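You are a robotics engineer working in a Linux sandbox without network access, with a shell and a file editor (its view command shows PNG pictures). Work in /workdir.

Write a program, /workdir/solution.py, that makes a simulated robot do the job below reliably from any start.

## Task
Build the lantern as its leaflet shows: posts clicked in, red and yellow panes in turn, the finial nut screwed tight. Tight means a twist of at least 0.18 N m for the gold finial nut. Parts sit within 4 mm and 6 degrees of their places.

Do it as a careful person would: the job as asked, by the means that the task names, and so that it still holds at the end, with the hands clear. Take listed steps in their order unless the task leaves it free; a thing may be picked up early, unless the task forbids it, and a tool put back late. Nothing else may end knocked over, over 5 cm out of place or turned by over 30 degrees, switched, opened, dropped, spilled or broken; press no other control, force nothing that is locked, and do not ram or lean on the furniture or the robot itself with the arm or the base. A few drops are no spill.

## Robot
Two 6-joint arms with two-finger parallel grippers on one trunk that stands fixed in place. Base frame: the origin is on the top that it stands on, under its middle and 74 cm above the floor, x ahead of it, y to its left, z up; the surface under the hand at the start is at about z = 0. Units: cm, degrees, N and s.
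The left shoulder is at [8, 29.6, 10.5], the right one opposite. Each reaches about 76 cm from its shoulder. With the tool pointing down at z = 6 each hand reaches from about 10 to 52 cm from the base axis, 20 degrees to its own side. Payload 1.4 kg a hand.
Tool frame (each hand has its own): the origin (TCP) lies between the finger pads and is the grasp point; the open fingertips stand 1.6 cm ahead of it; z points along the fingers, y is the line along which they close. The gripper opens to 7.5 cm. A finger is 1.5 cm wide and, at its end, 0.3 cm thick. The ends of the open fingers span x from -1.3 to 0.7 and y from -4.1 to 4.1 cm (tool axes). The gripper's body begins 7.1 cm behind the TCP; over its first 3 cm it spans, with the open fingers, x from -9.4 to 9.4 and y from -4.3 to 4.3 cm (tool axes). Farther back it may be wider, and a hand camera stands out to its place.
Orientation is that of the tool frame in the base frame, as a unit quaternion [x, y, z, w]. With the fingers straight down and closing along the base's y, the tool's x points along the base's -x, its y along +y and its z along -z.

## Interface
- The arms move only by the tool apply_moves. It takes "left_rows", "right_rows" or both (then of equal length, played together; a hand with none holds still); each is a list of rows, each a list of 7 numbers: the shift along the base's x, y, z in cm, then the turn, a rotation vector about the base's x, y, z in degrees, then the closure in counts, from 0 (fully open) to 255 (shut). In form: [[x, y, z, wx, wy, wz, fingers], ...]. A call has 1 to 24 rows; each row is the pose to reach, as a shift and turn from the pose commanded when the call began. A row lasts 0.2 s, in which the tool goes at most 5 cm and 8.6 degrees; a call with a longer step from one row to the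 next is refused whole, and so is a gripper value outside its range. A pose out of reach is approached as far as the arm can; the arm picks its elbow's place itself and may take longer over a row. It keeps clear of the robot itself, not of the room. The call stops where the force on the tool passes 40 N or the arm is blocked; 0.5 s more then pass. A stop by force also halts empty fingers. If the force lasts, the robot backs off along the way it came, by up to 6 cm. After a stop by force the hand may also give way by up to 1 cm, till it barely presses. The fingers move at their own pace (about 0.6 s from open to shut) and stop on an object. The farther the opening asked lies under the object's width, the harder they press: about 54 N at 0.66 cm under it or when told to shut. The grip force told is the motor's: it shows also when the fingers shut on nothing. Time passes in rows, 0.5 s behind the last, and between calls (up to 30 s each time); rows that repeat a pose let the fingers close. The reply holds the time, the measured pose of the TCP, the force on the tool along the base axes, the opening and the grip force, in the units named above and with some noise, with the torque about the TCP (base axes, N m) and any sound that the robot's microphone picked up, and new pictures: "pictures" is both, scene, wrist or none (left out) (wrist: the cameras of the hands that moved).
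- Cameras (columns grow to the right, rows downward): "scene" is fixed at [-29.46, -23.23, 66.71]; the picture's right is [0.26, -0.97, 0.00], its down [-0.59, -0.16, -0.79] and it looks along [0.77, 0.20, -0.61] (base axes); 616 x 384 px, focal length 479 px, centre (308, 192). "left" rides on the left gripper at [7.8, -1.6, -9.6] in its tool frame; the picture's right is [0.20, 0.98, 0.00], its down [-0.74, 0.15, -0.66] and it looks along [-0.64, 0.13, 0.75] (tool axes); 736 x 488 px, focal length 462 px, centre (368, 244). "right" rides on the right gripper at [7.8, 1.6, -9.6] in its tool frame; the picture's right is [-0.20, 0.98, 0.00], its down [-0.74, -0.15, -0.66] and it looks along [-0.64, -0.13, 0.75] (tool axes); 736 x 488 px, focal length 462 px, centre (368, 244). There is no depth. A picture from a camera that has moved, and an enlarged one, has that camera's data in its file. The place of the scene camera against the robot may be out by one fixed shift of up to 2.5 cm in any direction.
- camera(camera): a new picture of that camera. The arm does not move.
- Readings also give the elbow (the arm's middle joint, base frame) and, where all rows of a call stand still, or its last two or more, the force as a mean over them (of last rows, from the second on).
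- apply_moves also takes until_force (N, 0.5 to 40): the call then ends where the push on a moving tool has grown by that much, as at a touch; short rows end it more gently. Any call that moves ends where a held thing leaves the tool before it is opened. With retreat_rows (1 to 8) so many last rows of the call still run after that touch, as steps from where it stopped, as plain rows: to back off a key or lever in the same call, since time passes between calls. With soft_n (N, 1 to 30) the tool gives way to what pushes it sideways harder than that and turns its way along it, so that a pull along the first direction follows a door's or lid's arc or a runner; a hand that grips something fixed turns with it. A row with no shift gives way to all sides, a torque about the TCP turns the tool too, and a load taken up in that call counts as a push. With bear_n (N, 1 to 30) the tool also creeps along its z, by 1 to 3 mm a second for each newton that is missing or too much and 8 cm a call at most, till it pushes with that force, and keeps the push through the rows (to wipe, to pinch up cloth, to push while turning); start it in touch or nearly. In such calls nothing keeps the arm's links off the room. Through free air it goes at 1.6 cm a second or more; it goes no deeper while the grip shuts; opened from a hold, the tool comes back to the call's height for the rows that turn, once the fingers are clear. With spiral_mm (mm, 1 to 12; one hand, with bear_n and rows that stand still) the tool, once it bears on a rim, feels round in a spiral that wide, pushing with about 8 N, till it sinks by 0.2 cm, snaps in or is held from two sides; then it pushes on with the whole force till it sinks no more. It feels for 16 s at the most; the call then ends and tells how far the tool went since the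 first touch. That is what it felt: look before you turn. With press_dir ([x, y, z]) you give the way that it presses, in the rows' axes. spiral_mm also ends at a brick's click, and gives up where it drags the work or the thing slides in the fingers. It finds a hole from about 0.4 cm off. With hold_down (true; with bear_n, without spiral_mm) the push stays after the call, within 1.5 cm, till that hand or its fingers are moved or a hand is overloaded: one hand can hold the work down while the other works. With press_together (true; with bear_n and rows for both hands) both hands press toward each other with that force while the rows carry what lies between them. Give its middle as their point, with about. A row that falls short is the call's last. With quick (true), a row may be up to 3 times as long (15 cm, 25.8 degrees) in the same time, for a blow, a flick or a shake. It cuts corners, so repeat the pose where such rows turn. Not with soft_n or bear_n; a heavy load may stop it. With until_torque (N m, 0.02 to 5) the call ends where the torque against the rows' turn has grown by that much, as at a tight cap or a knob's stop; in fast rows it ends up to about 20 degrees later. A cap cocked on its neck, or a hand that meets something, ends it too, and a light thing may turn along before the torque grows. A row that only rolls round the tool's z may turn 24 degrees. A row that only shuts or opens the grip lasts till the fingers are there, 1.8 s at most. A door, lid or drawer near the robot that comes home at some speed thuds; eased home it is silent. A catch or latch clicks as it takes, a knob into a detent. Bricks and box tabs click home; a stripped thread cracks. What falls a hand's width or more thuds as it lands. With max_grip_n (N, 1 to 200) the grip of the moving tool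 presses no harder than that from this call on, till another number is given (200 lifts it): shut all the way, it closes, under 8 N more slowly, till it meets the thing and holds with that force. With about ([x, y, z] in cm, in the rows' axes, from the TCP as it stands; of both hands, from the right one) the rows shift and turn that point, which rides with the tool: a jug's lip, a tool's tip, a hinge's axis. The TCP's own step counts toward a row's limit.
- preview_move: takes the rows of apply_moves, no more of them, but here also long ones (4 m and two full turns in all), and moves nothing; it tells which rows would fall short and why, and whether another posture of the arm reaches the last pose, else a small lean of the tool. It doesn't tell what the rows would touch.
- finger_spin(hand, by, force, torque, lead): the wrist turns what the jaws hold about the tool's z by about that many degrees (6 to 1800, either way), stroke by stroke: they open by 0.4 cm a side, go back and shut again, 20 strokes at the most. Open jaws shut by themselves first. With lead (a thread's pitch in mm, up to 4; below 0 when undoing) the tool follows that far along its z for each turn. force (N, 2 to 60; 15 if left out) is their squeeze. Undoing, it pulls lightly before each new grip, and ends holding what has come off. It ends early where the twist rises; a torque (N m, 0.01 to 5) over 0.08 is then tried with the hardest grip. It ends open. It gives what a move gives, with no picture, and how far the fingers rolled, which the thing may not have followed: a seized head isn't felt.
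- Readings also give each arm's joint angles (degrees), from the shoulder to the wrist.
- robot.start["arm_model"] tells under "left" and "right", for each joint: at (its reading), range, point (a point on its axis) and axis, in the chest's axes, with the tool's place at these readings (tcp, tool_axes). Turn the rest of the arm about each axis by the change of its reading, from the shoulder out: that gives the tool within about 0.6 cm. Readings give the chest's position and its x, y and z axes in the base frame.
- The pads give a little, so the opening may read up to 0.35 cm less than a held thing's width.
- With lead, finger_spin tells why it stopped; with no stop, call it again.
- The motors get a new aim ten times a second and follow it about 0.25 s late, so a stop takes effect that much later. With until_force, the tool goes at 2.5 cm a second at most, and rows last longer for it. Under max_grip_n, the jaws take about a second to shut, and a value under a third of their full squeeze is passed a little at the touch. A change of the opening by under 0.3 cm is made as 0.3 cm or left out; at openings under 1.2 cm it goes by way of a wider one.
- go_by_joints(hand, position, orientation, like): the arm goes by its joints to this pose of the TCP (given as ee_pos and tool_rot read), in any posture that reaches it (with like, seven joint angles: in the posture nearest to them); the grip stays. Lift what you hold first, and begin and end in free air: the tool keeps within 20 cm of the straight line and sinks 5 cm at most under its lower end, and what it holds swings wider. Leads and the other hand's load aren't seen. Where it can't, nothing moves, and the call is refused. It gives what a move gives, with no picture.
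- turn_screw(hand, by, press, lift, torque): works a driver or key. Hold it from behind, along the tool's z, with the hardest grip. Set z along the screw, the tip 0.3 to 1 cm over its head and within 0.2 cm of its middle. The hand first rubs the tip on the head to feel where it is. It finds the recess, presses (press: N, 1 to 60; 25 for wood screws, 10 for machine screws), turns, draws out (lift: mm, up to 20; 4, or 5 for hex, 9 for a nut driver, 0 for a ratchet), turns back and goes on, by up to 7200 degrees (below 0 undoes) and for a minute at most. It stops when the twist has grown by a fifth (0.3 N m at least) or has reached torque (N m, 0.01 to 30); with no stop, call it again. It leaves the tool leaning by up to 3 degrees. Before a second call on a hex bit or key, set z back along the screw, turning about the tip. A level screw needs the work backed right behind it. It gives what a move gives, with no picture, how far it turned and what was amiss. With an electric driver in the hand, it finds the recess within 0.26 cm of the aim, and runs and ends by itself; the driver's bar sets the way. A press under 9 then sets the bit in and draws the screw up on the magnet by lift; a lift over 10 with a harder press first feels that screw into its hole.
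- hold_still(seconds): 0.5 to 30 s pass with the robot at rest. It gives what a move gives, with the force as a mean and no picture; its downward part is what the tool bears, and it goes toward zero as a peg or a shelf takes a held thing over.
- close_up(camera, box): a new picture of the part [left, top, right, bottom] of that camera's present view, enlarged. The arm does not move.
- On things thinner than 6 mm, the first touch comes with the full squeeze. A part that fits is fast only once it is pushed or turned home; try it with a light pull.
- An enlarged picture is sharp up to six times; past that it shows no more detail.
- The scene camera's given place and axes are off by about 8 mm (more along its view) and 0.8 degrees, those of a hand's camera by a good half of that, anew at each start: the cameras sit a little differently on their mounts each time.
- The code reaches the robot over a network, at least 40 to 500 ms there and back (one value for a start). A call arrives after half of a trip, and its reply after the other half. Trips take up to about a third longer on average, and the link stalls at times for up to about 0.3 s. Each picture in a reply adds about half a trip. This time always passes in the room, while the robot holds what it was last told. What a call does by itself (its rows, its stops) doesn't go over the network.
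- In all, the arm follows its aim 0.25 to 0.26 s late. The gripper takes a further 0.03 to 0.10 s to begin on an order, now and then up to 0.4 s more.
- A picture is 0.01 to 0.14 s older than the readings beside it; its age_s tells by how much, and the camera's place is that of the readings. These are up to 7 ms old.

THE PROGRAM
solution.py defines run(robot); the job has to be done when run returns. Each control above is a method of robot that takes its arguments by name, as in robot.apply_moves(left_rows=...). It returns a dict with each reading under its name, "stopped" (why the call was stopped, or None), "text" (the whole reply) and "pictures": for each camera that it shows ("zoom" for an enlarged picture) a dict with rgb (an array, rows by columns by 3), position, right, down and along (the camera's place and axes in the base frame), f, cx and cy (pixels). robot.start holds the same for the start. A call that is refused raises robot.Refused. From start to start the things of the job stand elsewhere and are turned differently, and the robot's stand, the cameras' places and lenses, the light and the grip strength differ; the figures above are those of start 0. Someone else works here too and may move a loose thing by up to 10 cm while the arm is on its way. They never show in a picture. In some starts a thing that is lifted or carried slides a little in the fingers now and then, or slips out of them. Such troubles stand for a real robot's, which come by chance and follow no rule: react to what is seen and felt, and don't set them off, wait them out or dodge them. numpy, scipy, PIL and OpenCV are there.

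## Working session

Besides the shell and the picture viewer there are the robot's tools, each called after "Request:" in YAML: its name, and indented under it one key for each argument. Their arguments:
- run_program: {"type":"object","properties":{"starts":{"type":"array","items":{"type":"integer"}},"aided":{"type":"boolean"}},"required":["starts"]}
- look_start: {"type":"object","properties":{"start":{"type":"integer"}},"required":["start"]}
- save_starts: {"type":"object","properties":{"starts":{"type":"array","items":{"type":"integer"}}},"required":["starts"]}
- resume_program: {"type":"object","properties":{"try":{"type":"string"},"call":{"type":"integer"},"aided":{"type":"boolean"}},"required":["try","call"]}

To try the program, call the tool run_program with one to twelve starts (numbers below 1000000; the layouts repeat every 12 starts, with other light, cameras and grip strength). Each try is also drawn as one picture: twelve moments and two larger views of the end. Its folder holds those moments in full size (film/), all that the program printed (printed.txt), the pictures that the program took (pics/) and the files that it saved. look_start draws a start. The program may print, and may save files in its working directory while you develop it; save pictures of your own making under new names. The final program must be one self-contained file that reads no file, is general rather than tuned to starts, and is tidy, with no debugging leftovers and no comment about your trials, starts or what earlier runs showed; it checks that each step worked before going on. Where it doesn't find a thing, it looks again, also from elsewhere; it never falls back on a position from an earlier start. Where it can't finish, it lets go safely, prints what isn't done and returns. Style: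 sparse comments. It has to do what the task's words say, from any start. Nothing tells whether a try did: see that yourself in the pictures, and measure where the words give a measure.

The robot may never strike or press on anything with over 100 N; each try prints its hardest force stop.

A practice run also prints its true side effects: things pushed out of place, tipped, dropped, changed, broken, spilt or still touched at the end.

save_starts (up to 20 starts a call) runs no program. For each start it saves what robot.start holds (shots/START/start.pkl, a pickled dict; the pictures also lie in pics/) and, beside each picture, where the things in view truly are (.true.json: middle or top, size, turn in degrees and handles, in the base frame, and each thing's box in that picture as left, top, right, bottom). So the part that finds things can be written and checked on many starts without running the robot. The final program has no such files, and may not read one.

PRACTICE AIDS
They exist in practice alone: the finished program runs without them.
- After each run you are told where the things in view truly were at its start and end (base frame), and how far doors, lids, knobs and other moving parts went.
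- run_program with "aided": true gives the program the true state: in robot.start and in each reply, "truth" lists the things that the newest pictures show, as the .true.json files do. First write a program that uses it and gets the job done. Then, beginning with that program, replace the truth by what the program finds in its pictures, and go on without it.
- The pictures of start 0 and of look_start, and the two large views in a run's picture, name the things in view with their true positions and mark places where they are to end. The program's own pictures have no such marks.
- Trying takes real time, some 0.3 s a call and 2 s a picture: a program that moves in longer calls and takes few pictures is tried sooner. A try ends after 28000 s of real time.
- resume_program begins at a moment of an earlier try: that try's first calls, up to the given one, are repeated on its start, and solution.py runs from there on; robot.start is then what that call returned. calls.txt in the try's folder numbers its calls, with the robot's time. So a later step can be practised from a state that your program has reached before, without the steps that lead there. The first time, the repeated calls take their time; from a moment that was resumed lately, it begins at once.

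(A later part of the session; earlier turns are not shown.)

```bash
cd /workdir; cat src/e_find.py src/e_plan.py
```

```text
# --------------------------------------------------------------- searching

TABLE_TONE = np.array([3.03, 0.16, 0.2])
CELL = 0.5
GROUND = np.stack(np.meshgrid(np.arange(-8, 74, CELL), np.arange(-58, 46, CELL), [0.], indexing="ij"), -1)[:, :, 0]
LYING = {"nut": pose((-1.75, 0, 1.36), ry(99)), "post": pose((-4.5, 0, 0.675), ry(90)),
         **dict.fromkeys(("red", "yellow"), pose((-4.55, 0, 0.2), ry(90) @ rz(90)))}


def ramp(v, a, b):
    return np.clip((v - a) / (b - a), 0, 1)


class Shot(View):
    """A picture kept for searching, with the arms masked out and its pixels sorted by colour."""

    def __init__(self, picture, arm):
        self.arm, self.q = arm, arm.q
        super().__init__(picture, Node(None, arm.camera.world()))
        for other in arm.room.arms:
            P, r = other.balls(other.q[None])
            uv, C = self.project(P[0])
            for at, depth, radius in zip(uv, C[:, 2], r + (0.25 if other is arm else 1.5)):
                if depth > radius + 1 and np.abs(at).max() < 5000:
                    cv2.circle(self.open, tuple(at.astype(int).tolist()), int(self.f * radius / depth), 0, -1)
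        table, some = TABLE_TONE, self.tone[::4, ::4][self.open[::4, ::4] > 0]
        for wide in (2, 1.5, 1):
            near = (np.abs(some - table) < wide * np.array([0.15, 0.05, 0.05])).all(1)
            table = np.median(some[near], 0) if near.sum() > 400 else table
        b, r, y = np.moveaxis(self.tone - table.astype(np.float32), -1, 0)
        gold = ramp(y, 0.17, 0.33) * ramp(r - y, 0.5, 0.25)
        self.colour = {"gold": gold, "red": ramp(r, 0.42, 0.62) * (1 - gold),
                       "wood": ramp(r, 0.06, 0.15) * ramp(r, 0.75, 0.55) * ramp(b, -0.12, -0.25) * ramp(y, 0.25, 0.1),
                       "white": ramp(b - 1.5 * y - r, 0.14, 0.3) * ramp(b, -0.2, -0.05)}
        self.colour["pane"] = gold + self.colour["red"]

    def colours(self, name, X):
        """How much the points have this colour, and whether they are in the picture."""
        uv, C = self.project(X)
        shown = self.shows(uv, C)
        return sample(self.colour[name], uv) * shown, shown


def spots(xs, ys, zs):
    return np.array([(x, y, z) for x in xs for y in ys for z in np.atleast_1d(zs)], float)


def border(x, y, z):
    return np.r_[spots(np.linspace(-x, x, 5), (-y, y), z), spots((-x, x), np.linspace(-y, y, 5), z)]


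def hexagon(r, z):
    corners = lathe([(z, r)], 6)
    return np.concatenate([corners + s * (np.roll(corners, 1, 0) - corners) for s in (0, 1 / 3, 2 / 3)])


def roof_stencil(z):
    return [("red", np.r_[lathe([(z + 1.5, 7.8)], 6) @ rz(6).T, lathe([(z + 1.5, 7.8)], 6) @ rz(-6).T,
                          lathe([(z + 1.5, 6.5), (z + 1.5, 4)], 6) @ rz(30).T], True),
            ("gold", lathe([(z + 3.6, 1.2)], 6), True), ("red", hexagon(10.6, z + 1.5), False)]


def lying_pane(colour):
    return Pattern([(colour, spots((-3.8, -1.5, 1.5, 3.8), (-1.9, 1.9), 0.4), True), (colour, border(5.5, 3.5, 0.4), False)],
                   range(0, 180, 8), [T @ LYING["red"] for T in TWOFOLD])


# A stencil lists points that have, or have not, a colour. It is tried at each heading; a match stands for one of the poses.
Pattern = namedtuple("Pattern", "stencil headings poses")
AS_IS, TWOFOLD, SIXFOLD = (list(pose(R=rz(np.arange(n) * 360 / n))) for n in (1, 2, 6))
PATTERNS = {
    "base": Pattern([("wood", np.r_[hexagon(8, DECK), hexagon(4.5, DECK)], True), ("wood", hexagon(11.3, 1.3), False)],
                    range(0, 60, 6), SIXFOLD),
    "roofed": Pattern(roof_stencil(ROOF_SEAT), range(0, 60, 6), SIXFOLD),
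    "roof": Pattern(roof_stencil(0), range(0, 60, 6), AS_IS),
    "post rack": Pattern([("white", border(5.2, 8.7, 2), True), ("white", border(7.3, 10.8, 2), False),
                          ("wood", spots((-3.5, 3.5), (-7, 0, 7), (4, 7)), True)], range(0, 180, 5), TWOFOLD),
    "pane rack": Pattern([("white", border(7.3, 8.8, 2), True), ("white", border(9.3, 10.8, 2), False),
                          ("pane", spots((-6, -2.6, 2.6, 6), (-7.5, 0, 7.5), (4, 8)), True)], range(0, 180, 5), TWOFOLD),
    "ring": Pattern([("white", lathe([(4.4, 1.25)], 8), True), ("white", lathe([(4.4, 3.2), (0, 3.6)], 12), False)], [0], AS_IS),
    "nut": Pattern([("gold", lathe([(1.5, 0.6)], 6), True), ("pane", lathe([(1.5, 3), (1.5, 4)], 12), False),
                    ("white", lathe([(0, 3)], 12), False)], [0], AS_IS + [pose(R=rz(a)) @ LYING["nut"] for a in range(0, 360, 30)]),
    "post": Pattern([("wood", spots(np.linspace(-3.8, 3.8, 7), [0], 0.7), True), ("wood", border(5.6, 1.8, 0.7), False)],
                    range(0, 180, 6), [T @ LYING["post"] for T in TWOFOLD]),
    "red": lying_pane("red"), "yellow": lying_pane("gold")}


def scan(shots, pattern, allowed, n=5):
    """The best few matches of a stencil on the table: score, and pose."""
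    layers, best, yaw = {}, np.zeros(GROUND.shape[:2]), np.zeros(GROUND.shape[:2])
    for colour, z in {(colour, z) for colour, P, _ in pattern.stencil for z in P[:, 2]}:
        value, shown = np.sum([shot.colours(colour, GROUND + (0, 0, z)) for shot in shots], 0)
        layers[colour, z] = np.pad(cv2.GaussianBlur((value / (shown + 0.2)).astype(np.float32), (0, 0), 0.7), 40)
    w, h = best.shape
    for a in pattern.headings:
        score = np.ones_like(best)
        for colour, P, wanted in pattern.stencil:
            cells = np.round(P @ rz(a).T / CELL).astype(int) + 40
            mean = sum(layers[colour, z][i:i + w, j:j + h] for (i, j, _), z in zip(cells, P[:, 2])) / len(P)
            score *= 0.03 + mean if wanted else (1 - mean) ** 2
        yaw[score > best] = a
        best = np.maximum(best, score)
    best, found = best * allowed, []
    while len(found) < n and best.max() > max([0.25 * s for s, _ in found], default=0):
        at = np.unravel_index(np.argmax(best), best.shape)
        found.append((best[at], pose(GROUND[at], rz(yaw[at]))))
        best[norm(GROUND - GROUND[at], axis=2) < 3] = 0
    return found


def resting(node, cm, degrees):
    """The expected pose of a thing that can shift and turn on the table."""
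    A = np.kron(np.eye(2), node.T[:3, :3])
    return node.T.copy(), A.T @ spread([cm, cm, 0.03], [0.1, 0.1, degrees]) @ A


# ------------------------------------------------------ grasps and regrasps

class Hold:
    """One way to grip a part. Pinches: height on the part, offset across it, depth along the fingers, merit.

    final: whether it will do for the lantern. low: whether the fingertips have to feel for the table.
    """

    def __init__(self, pinches, width, opening, grip, leans=(-65, 65), headings=(0,), liked=10, final=True, rolls=(0,), low=False):
        self.width, self.opening, self.grip, self.final, self.low = width, opening, grip, final, low
        found = [(pose((x, 0, z), pointing(a, lean)) @ pose((0, 0, -depth), rz(roll)), merit - abs(lean - liked) / 15 - abs(roll) / 5)
                 for z, x, depth, merit in pinches for lean in range(leans[0], leans[1] + 1, 5) for a in headings for roll in rolls]
        self.poses, self.merit = (np.array(column) for column in zip(*found))
        self.height = pinches[0][0]


PANE_HOLDS = [Hold([(z, x, 0.4, merit - abs(x) / 2) for z, merit in ((8.1, 0), (8.7, -1.5)) for x in (-1.2, -0.6, 0, 0.6, 1.2)],
                   0.39, 2.4, 40),
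              Hold([(7.9, 0, 0.3, 0)], 5.06, 6.8, 12, headings=(90,), final=False),
              Hold([(7.9, 0, 1.6, -3)], 5.06, 6.8, 20, (-115, 115), (90,), final=False, low=True)]
HOLDS = {"post": [Hold([(7.9, 0, 0.1, 0)], 1.35, 3.4, 200), Hold([(6, 0, 1.15, -3)], 1.25, 3.4, 200, (-115, 115), final=False, low=True)],
         "red": PANE_HOLDS, "yellow": PANE_HOLDS,
         "ring": [Hold([(3.2, 0, 0.7, 0), (3.7, 0, 0.9, -1)], 4, 6.4, 20)],
         "roof": [Hold([(3.3, 0, 0.9, 0)], 3.7, 6, 200, headings=(0, 15, 30, 45))],
         "nut": [Hold([(0.9, 0, 1.2, 0), (1.1, 0, 1.1, -0.5)], 2.7, 4.6, 200, (10, 35), liked=20),
                 Hold([(0.9, 0, 1.2, 5)], 2.8, 5.2, 30, (-140, 140), final=False, liked=0, rolls=(-16, 0, 16))]}
TURNS = {"post": 36, "red": 2, "yellow": 2, "ring": 36, "roof": 6, "nut": 36}
FIRST_TURN, LIFTS = 60, pose([(0, 0, 1.5), (0, 0, 3)])
Plan = namedtuple("Plan", "score arm hold grasp pick place seat")


def alike(kind):
    """The turns about a part's axis that change nothing."""
    return pose(R=rz(np.arange(TURNS[kind]) * 360 / TURNS[kind]))


def backed(T, cm):
    return T @ pose((0, 0, -cm))


def weakest(*scores):
    """A chain's score: near that of its weakest link, but the others count a little."""
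    return 2 - 3 * np.logaddexp.reduce(-np.array(scores) / 3)


class Seat:
    """A place for a part, on a holder or on the table.

    way: shifts from there on the way in. mouth: how much higher the part rests if it misses.
    poses: the part's allowed poses in the seat's frame. settled: the pose that it takes once let go.
    turns: angles through which the hand has to turn the part there.
    """

    def __init__(self, kind, holder, T, way, mouth=0, poses=None, settled=None, turns=()):
        self.kind, self.holder, self.node = kind, holder, Node(None, T, holder)
        self.way, self.mouth, self.settled, self.turns = np.array(way, float), mouth, settled, turns
        self.part, self.loose = None, False
        self.poses = alike(kind) if poses is None else poses

    def takes(self, part):
        """Whether the seat is empty and made for such a part; a rack's slots take panes of either colour."""
        return not self.part and (part.kind == self.kind or part.kind == "yellow" and self.holder.kind == "pane rack")

    def twin(self):
        """The same place, as a stopover."""
        return Seat(self.kind, self.holder, self.node.T, self.way, self.mouth)

    def shifts(self):
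        return self.way @ self.holder.world()[:3, :3].T if self.holder else self.way

    def moves(self):
        return [*pose(self.shifts()), *(orbit(np.eye(4), self.node.place, a) for a in self.turns)]


def lantern_seats(base, arms):
    """The places of the parts, in the order of the leaflet. Slots near a shoulder come first, as they may need a stopover."""
    seats = [Seat("ring", base, pose((0, 0, DECK)), [(0, 0, 13.5), (0, 0, 12.2)], ROD_TOP - DECK)]
    seats += [Seat("post", base, pose(R=rz(a)) @ pose((CIRCLE, 0, 1.4)), [(0, 0, 3.2), (0, 0, 1.6)], 1.2)
              for a in range(0, 360, 60)]
    for kind, first in (("red", 30), ("yellow", 90)):
        slots = [Seat(kind, base, pose(R=rz(a)) @ pose((APOTHEM, 0, 1.1), rz(90)),
                      [rz(a) @ (2.6, 0, 2.5), (0, 0, 2.3), (0, 0, 1.9)], 1.5) for a in range(first, 360, 120)]
        seats += sorted(slots, key=lambda slot: min(norm(slot.node.place - arm.root) for arm in arms))
    return seats + [Seat("roof", base, pose((0, 0, ROOF_SEAT)), [(0, 0, 6.2), (0, 0, 4.6)], 3.65),
                    Seat("nut", base, pose((0, 0, ROD_TOP - 0.3)), [(0, 0, 2.2), (0, 0, 0.9)], 0.3,
                         turns=(30, -30, -FIRST_TURN))]


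def rack_seats(rack):
    if rack.kind == "post rack":
        return [Seat("post", rack, pose((x, y, 0.8)), [(0, 0, 3.2), (0, 0, 1.6)], 1.2) for x in (-3.5, 3.5) for y in (-7, 0, 7)]
    return [Seat("red", rack, pose((x, y, 0.5)), [(0, 0, 3.5), (0, 0, 1.9)], 1.5) for x in (-4.3, 4.3) for y in (-7.5, 0, 7.5)]


class Planner:
    """Chooses arm and grasp, and where no single grasp will do, a place to set the part down in between."""

    def __init__(self, room, part):
        self.room, self.part = room, part

    def ease(self, arm, hold, T, moves):
        """For tool poses T that hold the part, how easy it is to come, hold and leave; -inf where it can't."""
        stages = [(T, hold.opening, 0), (backed(T, 2.5), hold.opening, 0.3), (backed(T, 5), hold.opening, 0.5)]
        stages += [(T, hold.width, 0.25)] + [(move @ T, hold.width, 0) for move in moves]
        solved, other = [arm.solve(S) for S, _, _ in stages], self.room.other(arm)
        parked = [other.solve(other.parking())[0]]
        room, bent = np.min([r for _, r in solved], 0), np.abs(solved[0][0])
        ok = np.nonzero((room > 1) & (bent[..., 0] < 1.65) & (bent[..., 4] < 1.25) & (T[..., 2, 2] < -0.2))
        gap, least = np.full(len(ok[0]), 1.2), -0.6 - min(self.room.whim, 0.6)
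        for k, ((q, _), (_, width, more)) in enumerate(zip(solved, stages)):
            live = gap > least
            if live.any():
                gap[live] = np.minimum(gap[live], arm.clearance(q[ok][live], width, False, [self.part], parked[:k == 2]) - more)
        score, last_resort = np.full(room.shape, -np.inf), (gap < 0.05) | (room[ok] < 3)
        score[ok] = np.where(gap > least, 3 * gap + np.minimum(room[ok], 12) / 4 - bent[ok][:, 4] - 10 * last_resort, -np.inf)
        return score

    def options(self, poses, moves=LIFTS, among=None, final=False):
        """For each arm and hold: the ease of each grasp with the part in the best of these poses, and the tool's pose."""
        found = {}
        for arm in self.room.arms:
            for hold in HOLDS[self.part.kind]:
                T = poses[None] @ hold.poses[:, None]
                score = np.full(T.shape[:2], -np.inf)
                wanted = np.isfinite(among[arm, hold][0]) if among else np.ones(len(T), bool)
                if wanted.any() and (hold.final or not final):
                    score[wanted] = self.ease(arm, hold, T[wanted], moves)
                found[arm, hold] = score.max(1), T[np.arange(len(T)), score.argmax(1)]
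        return found

    def as_held(self, arm, hold, seat):
        """The best way into a seat with the grasp that the hand has now."""
        T = seat.node.world() @ seat.poses @ inv(self.part.T)
        score = self.ease(arm, hold, T, seat.moves())
        return Plan(score.max(), arm, hold, None, None, T[score.argmax()], seat)

    def link(self, picks, places, seat):
        plans = []
        for (arm, hold), (a, pick) in picks.items():
            b, place = places[arm, hold]
            score = hold.merit + a + b + arm.random.normal(0, self.room.whim, len(a))
            k = np.argmax(score)
            plans.append(Plan(score[k], arm, hold, hold.poses[k], pick[k], place[k], seat))
        return max(plans, key=lambda plan: plan.score)

    def into(self, seat, picks=None, final=False):
        return self.options(seat.node.world() @ seat.poses, seat.moves(), picks, final)

    def out_of(self, T):
        return self.options(T @ alike(self.part.kind))

    def in_place(self, seat):
        """The best grasp of the part as it sits in its seat."""
        picks = self.options(self.part.world() @ alike(self.part.kind), seat.moves()[1:], final=True)
        return self.link(picks, picks, seat)

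    def direct(self, seat):
        self.picks = self.out_of(self.part.world())
        return self.link(self.picks, self.into(seat, self.picks, True), seat)

    def detour(self, seat, spares):
        """The first move of the best chain of two or three."""
        end, stops = self.into(seat, final=True), []
        for spare in spares:
            leave = self.out_of(spare.node.world() @ (spare.poses[0] if spare.settled is None else spare.settled))
            stops.append((self.link(self.picks, self.into(spare, self.picks), spare), leave, self.link(leave, end, seat).score))
        chains = [(weakest(first.score, last), first) for first, _, last in stops]
        if max((score for score, _ in chains), default=-np.inf) < 2:
            for second, _, last in stops:
                if np.isfinite(last):
                    come = self.into(second.seat)
                    chains += [(weakest(first.score, self.link(leave, come, None).score, last) - 1, first) for first, leave, _ in stops]
        score, first = max(chains, key=lambda chain: chain[0], default=(-np.inf, None))
        return first and first._replace(score=score)

    def free_spots(self, n):
        """Places on the table with room round them, within easy reach."""
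        room = self.room
        P = np.stack(np.meshgrid(np.arange(12, 54, 2.), np.arange(-36, 37, 2.), [0.5]), -1).reshape(-1, 3)
        gap = np.min([gap_to(t, P) - 2 * (extent([t])[:, 2].max() > 5) for t in room.things + room.fixed if t is not self.part], 0)
        gap = np.minimum(gap, -(P[:, :2] @ room.low_fence[:, :2].T + room.low_fence[:, 2]).max(1) - 2)
        reach = np.min([np.abs(norm(P[:, :2] - arm.root[:2], axis=1) - 31) for arm in room.arms], 0)
        score, spots = np.where(gap > 3, np.minimum(gap, 12) - np.maximum(reach - 7, 0) / 2, -np.inf), []
        while len(spots) < n and np.isfinite(score.max()):
            spots.append(P[np.argmax(score)] * (1, 1, 0))
            score[norm(P - spots[-1], axis=1) < 7] = -np.inf
        return spots

    def table_seats(self, many, tilts=(90,)):
        """Places on the table; a post or pane is put down with one of these tilts, and comes to lie flat."""
        kind, seats, way = self.part.kind, [], [(0, 0, 3), (0, 0, 1)]
        for spot in self.free_spots(12 if many else 4):
            arm = min(self.room.arms, key=lambda arm: norm(spot - arm.root))
            turned = [pose(spot, rz(heading(arm.root - spot) + a)) for a in (range(0, 360, 40) if many else (0, 70, -70))]
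            if kind in ("ring", "roof"):
                seats.append(Seat(kind, None, pose(spot), way))
            elif kind == "nut":
                tipped = [pose((0, 0, 1.37 * abs(np.sin(rad(t)))), rz(a) @ ry(t)) for t in (-26, 26) for a in range(0, 360, 15)]
                seats.append(Seat(kind, None, pose(spot), way, poses=np.array(tipped), settled=np.eye(4)))
                seats += [Seat(kind, None, T, way, poses=LYING[kind] @ TWOFOLD) for T in turned]
            else:
                poses = np.concatenate([pose(LYING[kind][:3, 3], ry(t - 90) @ LYING[kind][:3, :3]) @ TWOFOLD for t in tilts])
                seats += [Seat(kind, None, T @ TWOFOLD[1], way, poses=poses, settled=LYING[kind]) for T in turned]
        return seats
```

```bash
cd /workdir; cat src/f_survey.py src/h_run.py src/b_shapes.py
```

```text
PRINT = {"red": ("red", 7.05), "yellow": ("gold", 7.75)}
WORKTOP = np.array([p for p in spots(np.arange(2, 64, 4), np.arange(-46, 27, 4), 2) if p[0] > 16 or abs(p[1]) < 20])


class Survey:
    """Finds the things on the table with the hands' cameras, from high above them."""

    def __init__(self, room):
        self.room, self.shots, self.shown, self.calibrated = room, [], {}, False

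    def lookouts(self, arm):
        """Poses and postures with the hand clear above everything."""
        q = rad(arm.random.uniform((-100, -45, 55, 45, -50, -110), (100, 30, 140, 83, 50, 110), (14000, 6)))
        T = arm.true(q)[0]
        q = q[(T[:, 2, 3] > 16.5) & (T[:, 2, 3] < 32) & (T[:, 2, 2] < -0.6) & (T[:, 0, 3] > 0)]
        q = q[(arm.lowest(q) > 15.5) & (arm.clearance(q) > 1.6)]
        return arm.true(q)[0], q

    def shoot(self, arm, T, score):
        arm.travel_to_one(T[np.argsort(-score)])
        self.shots.append(Shot(arm.robot.camera(camera=arm.name)["pictures"][arm.name], arm))
        return self.shots[-1]

    def sweep(self):
        """New shots that cover the whole worktop, each time from other places."""
        self.shots, need = [], np.ones(len(WORKTOP))
        for arm in self.room.arms:
            def covered(T):
                sight = (T @ arm.camera.T)[..., None, :3, 3] - WORKTOP
                return arm.sees(T, WORKTOP) * ramp(norm(sight, axis=-1), 75, 35) * ramp(unit(sight)[..., 2], 0.25, 0.7)

            T, _ = self.lookouts(arm)
            side = ramp((WORKTOP[:, 1] + 8) * np.sign(arm.root[1]), -30, 5) + 0.2
            for _ in range(4 if len(T) else 0):
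                self.shoot(arm, T, covered(T) @ (need * side))
                need *= 1 - 0.8 * covered(arm.hand.T)
            arm.park()
        print("  sweep", len(T), np.percentile(need, (50, 80, 95)).round(2))  #D

    def stock(self, rack):
        """The parts that stand in a rack; of the panes, the three least red ones are yellow."""
        seats, redness = rack_seats(rack), []
        for seat in seats:
            face = apply(seat.node.world(), spots(np.linspace(-2, 2, 5), [0], (6, 7, 8, 8.7)))
            red, gold = (sum(shot.colours(name, face)[0].sum() for shot in self.shots) for name in ("red", "gold"))
            redness.append((red + 1) / (red + gold + 2))
        return [Node("yellow" if seat.kind == "red" and share < np.median(redness) else seat.kind, seat.node.T, rack)
                for seat, share in zip(seats, redness)]

    def match(self, thing, parts):
        """Fits a thing and the parts on it to the nearest shots; tells how well these show it, from 0 to 1."""
        middle, slack = apply(thing.T, [(0, 0, 1.5)]), 1 if self.calibrated else 7
        shots = [s for s in self.shots if s.shows(*s.project(middle))[0]]
        shots = sorted(shots, key=lambda s: norm(s.camera.place - middle))[:5]
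        self.shown = {}
        if not shots:
            return np.nan
        targets = [thing, *parts]
        free = {s.camera: (s.camera.T.copy(), spread(0.15 * slack, 0.35 * slack)) for s in shots}
        free.update({part: (part.T, spread(0.1, 1)) for part in parts})
        fit = Fit([(s, targets) for s in shots], {**free, thing: resting(thing, 1.5, 15)},
                  targets + [t for t in self.room.things if t not in targets])
        if not self.calibrated or BULK[thing.kind][0][0] > 5:
            fit.rough(2 if self.calibrated else 4)
        share, length = fit.refine((1.2, 0.8, 0.5, 0.25)).support()
        for node, (T, _) in free.items():
            node.T = T
        self.shown = {part: fit.support([part])[0] for part in parts if fit.support([part])[1] > 25}
        return share * length / (length + 8)

    def reversed(self, thing):
        """Whether a fallen pane has its print where its plain foot should be."""
        if thing.kind not in PRINT:
            return False
        colour, z = PRINT[thing.kind]
        patch = spots(np.linspace(-0.4, 0.4, 5), [0], np.linspace(-0.3, 0.3, 5))
        foot, top = (np.sum([shot.colours(colour, apply(thing.T, patch + h * UP)) for shot in self.shots], (0, 2)) for h in (9.1 - z, z))
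        print("  print", foot, top)  #D
        return foot[0] * top[1] < top[0] * foot[1]

    def search_seats(self, part):
        """Looks for a lost part in the empty seats."""
        room = self.room
        for seat in room.seats:
            if seat.takes(part) and seat.holder in room.things:
                twin, before = Node(part.kind, seat.node.T, seat.holder), seat.holder.T
                self.match(seat.holder, [t for t in room.things if t.parent is seat.holder] + [twin])
                seat.holder.T = before
                print("  seat", part.kind, seat.node.place, self.shown.get(twin))  #D
                if self.shown.get(twin, 0) > 0.65:
                    room.lost.remove(part)
                    room.things.append(twin)
                    seat.part, seat.loose = twin, seat.holder.kind == "base" and part.kind in ("post", "nut")
                    return True
        return False

    def search(self, thing):
        """Looks for a lost thing in the present shots."""
        room, old = self.room, thing.T
        parts = [t for t in room.lost if t.parent is thing]
        fresh = "rack" in thing.kind and not any(seat.holder is thing for seat in room.seats)
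        allowed = np.min([norm(GROUND[..., :2] - arm.root[:2], axis=2) for arm in room.arms], 0) < 62
        for other in room.things + room.fixed:
            if other.parent is None:
                allowed &= gap_to(other, GROUND + (0, 0, 0.5)) > 0
        pattern = PATTERNS["roofed" if any(t.kind == "roof" for t in parts) else thing.kind]
        best = (0.55, None, None)
        for score, T in scan(self.shots, pattern, allowed):
            tried = []  #D
            for P in pattern.poses[:1] if fresh or not self.calibrated else pattern.poses:
                thing.T = T @ P
                load = self.stock(thing) if fresh else parts
                support = self.match(thing, load) - apart(thing.T, old)[1] / 6000 - 0.1 * self.reversed(thing)
                tried.append(support)  #D
                if support > best[0]:
                    best = (support, thing.T, load)
            print("  scan", thing.kind, round(score, 2), T[:2, 3], np.sort(tried)[::-1][:3].round(2))  #D
            if best[0] > 0.75:
                break
        _, T, load = best
        thing.T = old if T is None else T
        if T is None:
            return False
        room.lost = [t for t in room.lost if t is not thing and t not in load]
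        room.things += [thing, *load]
        if fresh:
            for seat, part in zip(rack_seats(thing), load):
                seat.part = part
                room.seats.append(seat)
        if self.calibrated:
            room.widen([thing])
        return True

    def find(self):
        """Searches for all that is lost, and looks again from elsewhere while something still is."""
        room = self.room
        for again in range(4):
            if again and room.lost:
                self.sweep()
            for thing in sorted((t for t in room.lost if t.parent is None), key=lambda t: -BULK[t.kind][0][1]):
                if not self.search(thing):
                    self.search_seats(thing)
        if any(t.kind == "base" for t in room.lost):
            raise Trouble("the base is nowhere to be seen")

    def review(self):
        """Checks that everything is where it was, and finds what is not."""
        room = self.room
        self.sweep()
        for thing in [t for t in room.things if t.parent is None]:
            family, old = room.family(thing), thing.T
            support = self.match(thing, [t for t in family if t is not thing])
            print("  review", thing.kind, round(support, 2), np.round(apart(old, thing.T), 1), np.round(list(self.shown.values()), 1))  #D
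            if support < 0.65:
                thing.T = old
                room.things = [t for t in room.things if t not in family]
                room.lost += family
            else:
                for part in [part for part, share in self.shown.items() if share < 0.3]:
                    room.lose(part)
        self.find()

    def fit_mounts(self):
        """Finds how each camera sits on its hand, from the outline of the open fingers."""
        for arm in self.room.arms:
            view = View(arm.robot.start["pictures"][arm.name], arm.camera)
            fit = Fit([(view, arm.fingers)], {arm.camera: (arm.mount, spread(0.45, 0.45))}, [arm.hand, *arm.fingers])
            fit.rough(1.4).refine((0.6, 0.4, 0.2, 0.1))
            print("mount", arm.name, np.round(fit.support(), 2))  #D

    def sightings(self, arm, base):
        """Postures of the arm, each with the hand's pose against the base as its camera saw it."""
        been, seen = [arm.q], []
        T, q = arm.viewpoints(base.place + (0, 0, 3), (22, 36), n=6000)
        T, q = (x[arm.lowest(q) > 15.5] for x in (T, q))
        while len(seen) < 4 and len(been) - len(seen) < 3:
            shot = self.shoot(arm, T, norm(q[:, None] - np.array(been), axis=2).min(1))
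            been.append(arm.q)
            fit = Fit([(shot, [base])], {shot.camera: (shot.camera.T.copy(), spread(1, 3))}, [base])
            share, length = fit.rough(4).refine((1.2, 0.8, 0.5, 0.25, 0.15)).support()
            print("  sighting", arm.name, round(share, 2), round(length))  #D
            if share > 0.7 and length > 150:
                seen.append((arm, arm.q, inv(base.T) @ shot.camera.T @ inv(arm.camera.T)))
        arm.park()
        return seen

    def calibrate(self, base):
        """Finds the joints' zero errors from sightings of the base; tells whether these agreed."""
        arms = self.room.arms
        seen = [s for arm in arms for s in self.sightings(arm, base)]
        if len(seen) < 8:
            return False

        def misses(x):
            T, out = pose((x[0], x[1], 0), rz(x[2])), [x[3:] / np.tile(np.repeat([rad(1.5), 0.1, rad(0.4)], (6, 3, 3)), 2)]
            for arm, q, relative in seen:
                y = x[3:].reshape(2, 12)[arms.index(arm)]
                model = forward(arm.root, q + y[:6])[0] @ pose(y[6:9], expm(y[9:]))
                out.append(twist_of(inv(model) @ T @ relative) / np.repeat([0.1, rad(0.2)], 3))
            return np.concatenate(out)

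        found = least_squares(misses, np.r_[base.place[:2], heading(base.T[:3, 0]), np.zeros(24)], x_scale="jac")
        print("calib", np.round(np.sqrt(np.mean(found.fun[24:] ** 2)), 2), (found.x[:2] - base.place[:2]).round(2))  #D
        if np.sqrt(np.mean(found.fun[24:] ** 2)) > 2:
            return False
        base.T = pose((*found.x[:2], 0), rz(found.x[2]))
        for arm, y in zip(arms, found.x[3:].reshape(2, 12)):
            arm.zero, arm.tool = y[:6], pose(y[6:9], expm(y[9:]))
            arm.put(arm.q)
        for shot in self.shots:
            shot.camera.T = shot.arm.true(shot.q)[0] @ shot.arm.camera.T
        return True

    def begin(self):
        """Gets to know the arms and the kit, and gives the base."""
        room, base = self.room, Node("base", np.eye(4))
        self.fit_mounts()
        for arm in room.arms:
            arm.rise()
        for _ in range(4):
            room.things, room.lost = [], [base]
            self.sweep()
            self.find()
            if self.calibrate(base):
                break
        else:
            raise Trouble("the sightings of the base do not agree")
        self.calibrated = True
        room.lost = [Node(kind, np.eye(4)) for kind in ("pane rack", "post rack", "roof", "ring", "nut")]
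        keep_survey(self)  #D
        self.find()
        if room.lost:
            raise Trouble(f"the {room.lost[0].kind} is nowhere to be seen")
        room.widen([base])
        room.floor = 0
        return base


def run(robot):
    job = Job(robot)
    try:
        job.build()
    except (Trouble, ValueError, robot.Refused) as trouble:
        print("Giving up:", trouble)
    job.leave()
    left = [seat.kind for seat in job.open_seats()] if job.steps else ["the whole lantern"]
    print("Not done: " + ", ".join(left) if left else "The lantern is built.")


# ------------------------------------------------------------------ shapes

# Brightness, redness and yellowness of each material against the table's (see tone).
TONES = {
    "table": (0, 0, 0), "wood": (-0.4, 0.28, -0.11), "post": (-0.66, 0.37, -0.05), "hole": (-1.05, 0.42, -0.11), "white": (0.17, -0.12, -0.15),
    "red": (-0.33, 0.9, -0.1), "yellow": (-0.24, 0.14, 0.67), "gold": (-0.27, 0.16, 0.6), "cream": (0.2, -0.09, -0.05),
    "tan": (0.03, -0.04, -0.005), "grey": (0.03, -0.075, -0.09), "hand": (-0.57, -0.08, -0.13), "unknown": (0, 0, 0)}
MATERIAL = {name: i for i, name in enumerate(TONES)}
TONE = np.array(list(TONES.values()))
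DECK, CIRCLE, APOTHEM, ROOF_SEAT, NUT_SEAT, ROD_TOP = 2.6, 7.23, 6.26, 9.9, 13.5, 14.3


class Piece:
    """A convex piece of a thing. Marks lie on a surface; quiet pieces only hide others."""

    def __init__(self, points, material, mark=False, quiet=False):
        self.points = P = np.asarray(points, float)
        self.material, self.mark, self.quiet = MATERIAL[material], mark, quiet or material == "unknown"
        hull = ConvexHull(P)
        self.planes = np.unique(np.round(hull.equations, 4), axis=0)
        face = np.repeat(np.arange(len(hull.simplices)), 3)
        other = hull.neighbors.ravel()
        n1, n2 = hull.equations[face, :3], hull.equations[other, :3]
        keep = (face < other) & ((n1 * n2).sum(1) < 0.99995)
        self.ends = hull.simplices[:, [[1, 2], [0, 2], [0, 1]]].reshape(-1, 2)[keep]
        self.n1, self.n2 = n1[keep], n2[keep]
        self.centre = (P.min(0) + P.max(0)) / 2
        self.radius = norm(P - self.centre, axis=1).max()


def lathe(profile, n=24, at=(0, 0)):
    a = np.arange(n) * 2 * np.pi / n
    return np.array([(at[0] + r * np.cos(t), at[1] + r * np.sin(t), z) for z, r in profile for t in a])


def block(x, y, z0, z1, at=(0, 0)):
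    return np.array([(at[0] + i * x / 2, at[1] + j * y / 2, z) for i in (-1, 1) for j in (-1, 1) for z in (z0, z1)])


def rounded(x, y, r, z0, z1):
    corner = lathe([(z0, r), (z1, r)], 8)
    return np.concatenate([corner + (i * (x / 2 - r), j * (y / 2 - r), 0) for i in (-1, 1) for j in (-1, 1)])


SHAPE = {
    "base": [Piece(lathe([(0.1, 9.4), (0.76, 9.4), (0.82, 9.34)], 6), "wood"),
             Piece(lathe([(0.3, 8.95), (DECK - 0.06, 8.95), (DECK, 8.89)], 6), "wood"),
             Piece(lathe([(DECK, 0.38), (ROD_TOP - 0.15, 0.38), (ROD_TOP, 0.26)], 16), "gold")]
    + [Piece(lathe([(DECK - 0.02, 0.56), (DECK - 0.01, 0.56)], 16, (CIRCLE, 0)) @ rz(a).T, "hole", mark=True)
       for a in range(0, 360, 60)]
    + [Piece(block(0.51, 5.28, DECK - 0.02, DECK - 0.01, (APOTHEM, 0)) @ rz(a).T, "hole", mark=True)
       for a in range(30, 360, 60)],
    "roof": [Piece(lathe([(0, 9.41), (1.1, 9.41)], 6), "wood"),
             Piece(lathe([(1.1, 9.41), (1.4, 3)], 6), "red"),
             Piece(lathe([(1.3, 5.5), (2.7, 1.9)], 6), "red", quiet=True),
             Piece(lathe([(2.1, 1.9), (3.58, 1.9)]), "red", quiet=True),
             Piece(lathe([(3.58, 1.9), (3.6, 1.9)]), "gold"),
             Piece(lathe([(3.6, 0.5), (3.61, 0.5)], 16), "hole", mark=True)],
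    "post": [Piece(lathe(profile, 16), "post") for profile in (
        [(0, 0.3), (0.15, 0.44), (1.2, 0.44)], [(1.2, 0.675), (2.4, 0.675), (2.6, 0.565)],
        [(2.6, 0.565), (2.8, 0.675), (3.05, 0.675), (3.3, 0.605)], [(3.3, 0.605), (6.9, 0.605)],
        [(6.9, 0.605), (7.15, 0.675), (7.4, 0.675), (7.6, 0.565)], [(7.6, 0.565), (7.8, 0.675), (8.9, 0.675), (9, 0.575)])],
    "red": [Piece(block(5.06, 0.39, 0, 9.1), "red")],
    "yellow": [Piece(block(5.06, 0.39, 0, 9.1), "yellow")],
    "ring": [Piece(lathe([(0, 2.1), (1.4, 2.1)]), "grey"), Piece(lathe([(1.4, 2), (4.38, 2)]), "tan"),
             Piece(lathe([(4.38, 2), (4.4, 2)]), "cream"), Piece(lathe([(4.4, 0.5), (4.41, 0.5)], 16), "gold", mark=True)],
    "nut": [Piece(lathe([(0, 1.37), (1.44, 1.37)]), "gold"),
            Piece(lathe([(1.44, 0.58), (1.86, 0.97), (2.42, 1.19), (3, 1.07), (3.7, 0.32)]), "gold")],
    "post rack": [Piece(rounded(12, 19, 0.4, 0.17, 2), "white")],
    "pane rack": [Piece(rounded(16, 19, 0.4, 0.17, 2), "white")],
    "finger": [Piece([(0.75, -0.08, 1.39), (0.75, 0.17, 1.39), (-0.51, -0.09, 1.38), (-0.51, 0.25, 1.38),
                      (0.79, 0.05, -1.31), (0.79, 0.63, -1.31), (-1.7, 0.4, -1.31)], "hand"),
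               Piece([(-0.51, -0.09, 1.38), (0.79, 0.05, -1.31), (0.79, 0.63, -1.31), (-4.39, 0.12, -2.87), (-4.8, 1, -2.87),
                      (0.79, 2.2, -5.09), (0.23, 2.52, -6.77), (0.2, 0.4, -6.77), (-6.2, 0.5, -6.77), (-6.2, 1.8, -6.77)], "hand")],
    "palm": [Piece(points, "unknown") for points in (
        block(10.4, 9, -9.4, -6.7, (-4.3, 0)), block(11, 13, -7.4, -6.4, (-4.4, 0)), block(4, 4, -6.7, -4.9, (-7.8, 0)),
        lathe([(-24, 3.6), (-9, 3.2)], 8, (-4.4, 0)), block(7, 1.2, -12.6, -11.3, (2, 0)))],
    "lens": [Piece(block(3.6, 3.6, -3.4, 0), "unknown")]}
```

```bash
cd /workdir; cat w/log.sh; cat w/x6.py; ls -d runs/031*; cat runs/031_start127/printed.txt | grep -n -i "setback\|CHECKPOINT\|PLAN\|giving" | cut -c1-220 | head -60
```

```text
#!/bin/bash
# short view of a run's log
grep -v "scan\|sighting\|sweep\|^  CUT.*was asked" $1/printed.txt | sed "s/ None//g; s/\[\"stopped in row.*//; s/\['stopped in row.*/STOP/; s/ \[\]$//" | cut -c1-${2:-170}
class Done(BaseException): pass
_run=run
def run(robot):
    robot=Tap(robot)
    try:
        if 'STATE' in globals():
            job=loads(zlib.decompress(base64.b64decode(STATE)),robot);robot.n=STATE_N
            fresh=globals().get('upgrade');fresh and fresh(job)
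            job.build()
        else: _run(robot)
    except Done: pass
    except Exception: traceback.print_exc()
    print('cpu',round(time.process_time()),'calls',robot.n,'pics',robot.pics,'t',robot.last['time'])
def peek(job,tag): pass
def nut_hook(*a): pass
runs/031_start120
runs/031_start123
runs/031_start127
runs/031_start128
runs/031_start130
19:CHECKPOINT 48 t=102
33:CHECKPOINT 80 t=149
48:CHECKPOINT 113 t=192
66:CHECKPOINT 148 t=232
83:CHECKPOINT 183 t=272
103:CHECKPOINT 224 t=315
120:CHECKPOINT 262 t=363
137:CHECKPOINT 303 t=408
150:CHECKPOINT 332 t=445
155:Setback: the red slipped out of the fingers
241:CHECKPOINT 425 t=646
260:CHECKPOINT 463 t=685
273:CHECKPOINT 491 t=722
274:Setback: no way to grasp the red and bring it in
356:CHECKPOINT 576 t=908
357:Setback: no way to grasp the red and bring it in
444:CHECKPOINT 655 t=1096
445:Setback: no way to grasp the red and bring it in
531:CHECKPOINT 739 t=1298
532:Setback: no way to grasp the red and bring it in
618:CHECKPOINT 824 t=1500
619:Setback: no way to grasp the red and bring it in
705:CHECKPOINT 909 t=1697
706:Setback: no way to grasp the red and bring it in
792:CHECKPOINT 992 t=1887
793:Setback: no way to grasp the red and bring it in
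835:Giving up: too many setbacks
```

```bash
cd /workdir; cat w/aid.py; cat src/a_kin.py
```

```text
# ---- development aids (never in the final file)
import pickle,time,traceback
from PIL import Image
LOG=[]
class Tap:
    def __init__(s,r): TAP[:]=[s];s.r=r;s.start=r.start;s.Refused=r.Refused;s.truth=r.start.get('truth');s.last=r.start;s.tag='';s.n=0;s.pics=0
    def __getattr__(s,k):
        f=getattr(s.r,k)
        def g(**kw):
            o=f(**kw);s.n+=1
            if 'time' in o: s.last=o
            if o.get('pictures'):
                s.truth=o.get('truth');s.pics+=1
                if 0: LOG.append(dict(tag=s.tag,n=s.n,pictures={c:dict(p) for c,p in o['pictures'].items()},cam=kw.get('camera'),truth=o.get('truth'),last={a:b for a,b in s.last.items() if a not in('pictures','truth')}))
            return o
        return g
def dump(robot): pickle.dump([dict(robot.start)]+LOG,open('log.pkl','wb'))
KINDS={'lantern base':'base','lantern roof':'roof','lantern post':'post','red lantern pane':'red','yellow lantern pane':'yellow','ring light':'ring','gold finial nut':'nut'}
def true_pose(t):
    k=KINDS[t['name']];c=np.array(t['centre'],float)
    if k=='nut' or t['tilt']>30: 
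        R=rz(t["yaw"])@ry(t["tilt"]);return pose(c-R[:,2]*t['size'][2]/2,R)
    return pose([c[0],c[1],t['foot_top_z'][0]],rz(t['yaw']))
def truth_nodes(things): return [Node(KINDS[t['name']],true_pose(t)) for t in things or [] if t['name'] in KINDS]
def show(a,tag=''):
    r=a.reply;print(f"  [{a.robot.n}] {tag}",a.name,'lag',((a.reading-a.command)[:3,3]*10).round(1),'F',a.force,'tq',a.torque,'w',a.width,[l[:170] for l in r['text'].split('\n') if not l.startswith(('left_','right_','chest','time','stops so')) and 'allow a turn' not in l])
def keep(job,fit):
    V=[v for v,_ in fit.looks];N=list(set(n for t in list(fit.things)+[v.camera for v in V]+list(fit.free)+[t for _,T in fit.looks for t in T] for n in t.chain()));I={n:i for i,n in enumerate(N)};I[None]=None
    pickle.dump(dict(nodes=[(n.kind,n.T,I[n.parent]) for n in N],looks=[(v.key,I[v.camera],[I[t] for t in T]) for v,T in fit.looks],free={I[n]:x for n,x in fit.free.items()},things=[I[t] for t in fit.things],truth=TAP[0].truth),open(f'k{TAP[0].n:04d}.pkl','wb'))
import builtins
def print0(*a,**k):
    if TAP and not getattr(TAP[0],'offline',0):
        with open('dbg.txt','a') as f: builtins.print(*a,file=f)
    else: builtins.print(*a,**k)
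_vi=View.__init__
def _view_init(s,p,c):
    _vi(s,p,c);s.key=(np.round(p['position'],2).tolist(),float(p['f']),TAP[0].pics if TAP else 0)
View.__init__=_view_init;TAP=[]
def draw(fit,view):
    im=(255*(np.clip(view.rgb,0,255)/255)**.8).astype(np.uint8)
    for o,goal,value,reach,noise in getattr(fit,'jobs',[]):
        if o.view is not view: continue
        uv=view.project(o.points())[0];miss=goal-(uv*o.normal).sum(1)[:,None]
        hit=((np.abs(miss)<2.5*noise[:,None])&(value>.25)).any(1)
        for u,h in zip(uv,hit): cv2.circle(im,tuple(np.round(u*8).astype(int)),7,(0,255,0) if h else (0,0,255),-1,cv2.LINE_AA,3)
    return im
def report(job,fit,tag):
    n=TAP[0].n;s=[]
    for k,(view,tg) in enumerate(fit.looks):
        s.append('/'.join('%.2f:%d'%fit.support([t],view) for t in tg if t.parent is None or t.parent.kind=='palm')+' all %.2f:%d'%fit.support(None,view))
        Image.fromarray(draw(fit,view)).save(f'f{n:04d}_{k}_{tag.replace(" ","_")}.jpg',quality=88)
    mv=' '.join(f"{nd.kind}({apart(T0,nd.T)[0]*10:.1f},{apart(T0,nd.T)[1]:.1f})" for nd,(T0,_) in fit.free.items() if nd.parent is None or nd.parent.kind=='palm')
    print(f'  [{n}] {tag}:',' | '.join(s),mv)
def true_of(job,node):
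    if node is None: return None
    L=[t for t in TAP[0].truth or [] if KINDS.get(t['name'])==node.kind]
    if not L: return None
    c=apply(node.world(),[0,0,L[0]['size'][2]/2]);t=min(L,key=lambda t:norm(c-t['centre']));return (np.round(c-t['centre'],1).tolist(),t['centre'],t['yaw'],t['tilt'])
def rough_racks(room):
    for kinds,rack in ((('post',),'post rack'),(('red','yellow'),'pane rack')):
        P=room.of(*kinds);R=P[0].T[:3,:3];X=np.array([p.place for p in P])@R
        c=(X.min(0)+X.max(0))/2;c[2]=0;room.things.append(Node(rack,pose(R@c,R)))
def truth_setup(job,truth):
    room=job.room;room.things=truth_nodes(truth);rough_racks(room);room.widen(room.things);room.floor=0
    for p in room.of('post'): p.attach(room.of('post rack')[0])
    for p in room.of('red','yellow'): p.attach(room.of('pane rack')[0])
    job.base=room.of('base')[0];room.seats=[s for r in room.of('post rack','pane rack') for s in rack_seats(r)]
    for s in room.seats: s.part=min(room.of('post','red','yellow'),key=lambda p:norm(p.place-s.node.place));s.part.rest=s.part.T.copy()
    job.steps=lantern_seats(job.base,room.arms);room.seats+=job.steps
import io,zlib,base64
class Saver(pickle.Pickler):
    def persistent_id(s,o):
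        if isinstance(o,type) and globals().get(o.__name__) is o and o.__module__==Trouble.__module__: return ('c',o.__name__)
        if isinstance(o,Tap): return ('r',0)
        if isinstance(o,Hold): return ('h',[(k,v.index(o)) for k,v in HOLDS.items() if o in v][0])
        if isinstance(o,list):
            for k,v in SHAPE.items():
                if o is v: return ('s',k)
def dumps(o):
    b=io.BytesIO();Saver(b).dump(o);return b.getvalue()
def loads(b,robot=None):
    class L(pickle.Unpickler):
        def persistent_load(s,p): return {'c':lambda k:globals()[k],'r':lambda k:robot,'s':lambda k:SHAPE[k],'h':lambda k:HOLDS[k[0]][k[1]]}[p[0]](p[1])
    return L(io.BytesIO(b)).load()
def checkpoint(job):
    shots,job.survey.shots=job.survey.shots,[];r=TAP[0]
    for a in job.room.arms: a.reply=None
    open(f's{r.n:04d}.pkl','wb').write(dumps(job));job.survey.shots=shots;print(f'CHECKPOINT {r.n} t={r.last["time"]:.0f}')
    STOP[0]-=1
    if STOP[0]<0: raise Done()
STOP=[999]
def on_cut(a):
    print('  CUT',a.name,a.robot.n,'q',deg(a.q).round(),'tcp',a.hand.place,'cam',a.camera.place,'elbow',a.reply[a.name+'_elbow'],'F',a.force,[l[:200] for l in a.reply['text'].split('\n') if not l.startswith(('left_','right_','chest','time','stops so'))])
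def keep_survey(sv):
    if not TAP: return
    shots,sv.shots=sv.shots,[]
    for a in sv.room.arms: a.reply=None
    open(f'v{TAP[0].n:04d}.pkl','wb').write(dumps((sv,[(s.key,s.arm,s.q,s.camera.T,s.other_q) for s in shots])));sv.shots=shots
_si=Shot.__init__
def _shot_init(s,p,arm): _si(s,p,arm);s.other_q=arm.room.other(arm).q
Shot.__init__=_shot_init
def tell_plan(job,seat):
    p=job.plan;print(seat.kind.upper(),'' if p.seat is seat else 'DETOUR',p.seat.node.place.round(1),round(p.score,1),p.arm.name,'lean',angle(p.pick[:3,2],-UP).round(),angle(p.place[:3,2],-UP).round())
np.set_printoptions(suppress=True,precision=2,linewidth=200,legacy='1.25')
from collections import Counter, namedtuple

import numpy as np
import cv2
from scipy.optimize import least_squares
from scipy.sparse.csgraph import dijkstra
from scipy.spatial import ConvexHull
from scipy.spatial.distance import cdist
from scipy.spatial.transform import Rotation

HANDS = ("left", "right")
UP = np.array([0., 0., 1.])
DOWN = np.diag([-1., 1., -1.])
rad, deg, norm = np.radians, np.degrees, np.linalg.norm


class Trouble(Exception):
    """A step did not work."""


# ---------------------------------------------------------------- geometry

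def turn(axis, a):
    a = np.asarray(a, float)
    R = np.zeros(a.shape + (3, 3))
    i, j = (axis + 1) % 3, (axis + 2) % 3
    R[..., axis, axis] = 1
    R[..., i, i] = R[..., j, j] = np.cos(a)
    R[..., j, i] = np.sin(a)
    R[..., i, j] = -np.sin(a)
    return R


def ry(d):
    return turn(1, rad(d))


def rz(d):
    return turn(2, rad(d))


def pose(p=(0, 0, 0), R=np.eye(3)):
    p = np.asarray(p, float)
    T = np.zeros(np.broadcast_shapes(p.shape[:-1], R.shape[:-2]) + (4, 4))
    T[..., :3, :3], T[..., :3, 3], T[..., 3, 3] = R, p, 1
    return T


def inv(T):
    Rt = np.swapaxes(T[..., :3, :3], -1, -2)
    return pose(-(Rt @ T[..., :3, 3:])[..., 0], Rt)


def apply(T, P):
    return np.asarray(P, float) @ np.swapaxes(T[..., :3, :3], -1, -2) + (T[..., None, :3, 3] if T.ndim > 2 else T[:3, 3])


def expm(w):
    return Rotation.from_rotvec(w).as_matrix()


def logm(R):
    return Rotation.from_matrix(R).as_rotvec()


def unit(v):
    v = np.asarray(v, float)
    return v / np.maximum(norm(v, axis=-1, keepdims=True), 1e-9)


def shifted(T, d):
    return pose(T[..., :3, 3] + np.asarray(d, float), T[..., :3, :3])


def orbit(T, centre, degrees):
    """The pose turned about an upright axis."""
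    return pose(centre, rz(degrees)) @ shifted(T, -centre)


def angle(a, b):
    return deg(np.arctan2(norm(np.cross(a, b)), np.dot(a, b)))


def heading(v):
    return deg(np.arctan2(v[..., 1], v[..., 0]))


def apart(A, B):
    return norm(A[:3, 3] - B[:3, 3]), deg(norm(logm(A[:3, :3].T @ B[:3, :3])))


def line(A, B, n):
    s = np.arange(1, n + 1)[:, None] / n
    return pose(A[:3, 3] + s * (B[:3, 3] - A[:3, 3]), expm(s * logm(B[:3, :3] @ A[:3, :3].T)) @ A[:3, :3])


def pointing(head, lean):
    """Tool axes with level jaws, the fingers leaning from straight down toward the heading."""
    return rz(head) @ ry(-np.asarray(lean, float)) @ DOWN


# -------------------------------------------------------------- kinematics

SHOULDER, UPPER, FORE, BEND, WRIST = 2.0, 26.41, 25.22, rad(13.74), 7.41
WRIST_IN_TOOL = np.array([-4.406, 0, -16.62])
LEVEL = np.array([[0., 0, 1], [0, 1, 0], [-1, 0, 0]])
LOW = rad([-145, -88, 2, -88, -88, -118])
HIGH = rad([145, 118, 175, 88, 88, 118])


def forward(root, q):
    """Tool pose, and the places of shoulder, elbow, pitch joint and wrist."""
    q = np.moveaxis(q, -1, 0)
    fore = q[1] + q[2] - np.pi / 2
    pitch = fore + q[3]
    one = np.ones_like(pitch)
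    r = np.cumsum([SHOULDER * one, UPPER * np.sin(q[1]), FORE * np.cos(fore - BEND), WRIST * np.cos(pitch)], 0)
    z = np.cumsum([0 * one, UPPER * np.cos(q[1]), -FORE * np.sin(fore - BEND), -WRIST * np.sin(pitch)], 0)
    joints = np.stack([r * np.cos(q[0]), r * np.sin(q[0]), z], -1) + root
    R = turn(2, q[0]) @ turn(1, pitch) @ turn(2, q[4]) @ turn(0, q[5]) @ LEVEL
    return pose(joints[3] - R @ WRIST_IN_TOOL, R), joints


def inverse(root, T, zero=0):
    """Joint angles, and the room left to the nearest limit in degrees (below 0: out of reach)."""
    R = T[..., :3, :3]
    W = T[..., :3, 3] + R @ WRIST_IN_TOOL - root
    yaw = np.arctan2(W[..., 1], W[..., 0])
    M = turn(2, -yaw) @ R @ LEVEL.T
    pitch = np.arctan2(-M[..., 2, 0], M[..., 0, 0])
    pitch = np.where(pitch < -np.pi / 2, pitch + 2 * np.pi, pitch)
    reach = np.hypot(W[..., 0], W[..., 1])
    r, z = reach - SHOULDER - WRIST * np.cos(pitch), W[..., 2] + WRIST * np.sin(pitch)
    d = np.hypot(r, z)
    knee = np.arccos(np.clip((d * d - UPPER ** 2 - FORE ** 2) / (2 * UPPER * FORE), -1, 1))
    lift = np.arctan2(r, z) - np.arctan2(FORE * np.sin(knee), UPPER + FORE * np.cos(knee))
    elbow = knee + BEND
    q = np.stack([yaw, lift, elbow, pitch - lift - elbow + np.pi / 2, np.arcsin(np.clip(M[..., 1, 0], -1, 1)),
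                  np.arctan2(-M[..., 1, 2], M[..., 1, 1])], -1) - zero
    room = deg(np.minimum(q - LOW, HIGH - q).min(-1))
    return q, np.minimum(room, np.minimum(5 * (UPPER + FORE - 0.3 - d), 3 * (reach - 6)))
```

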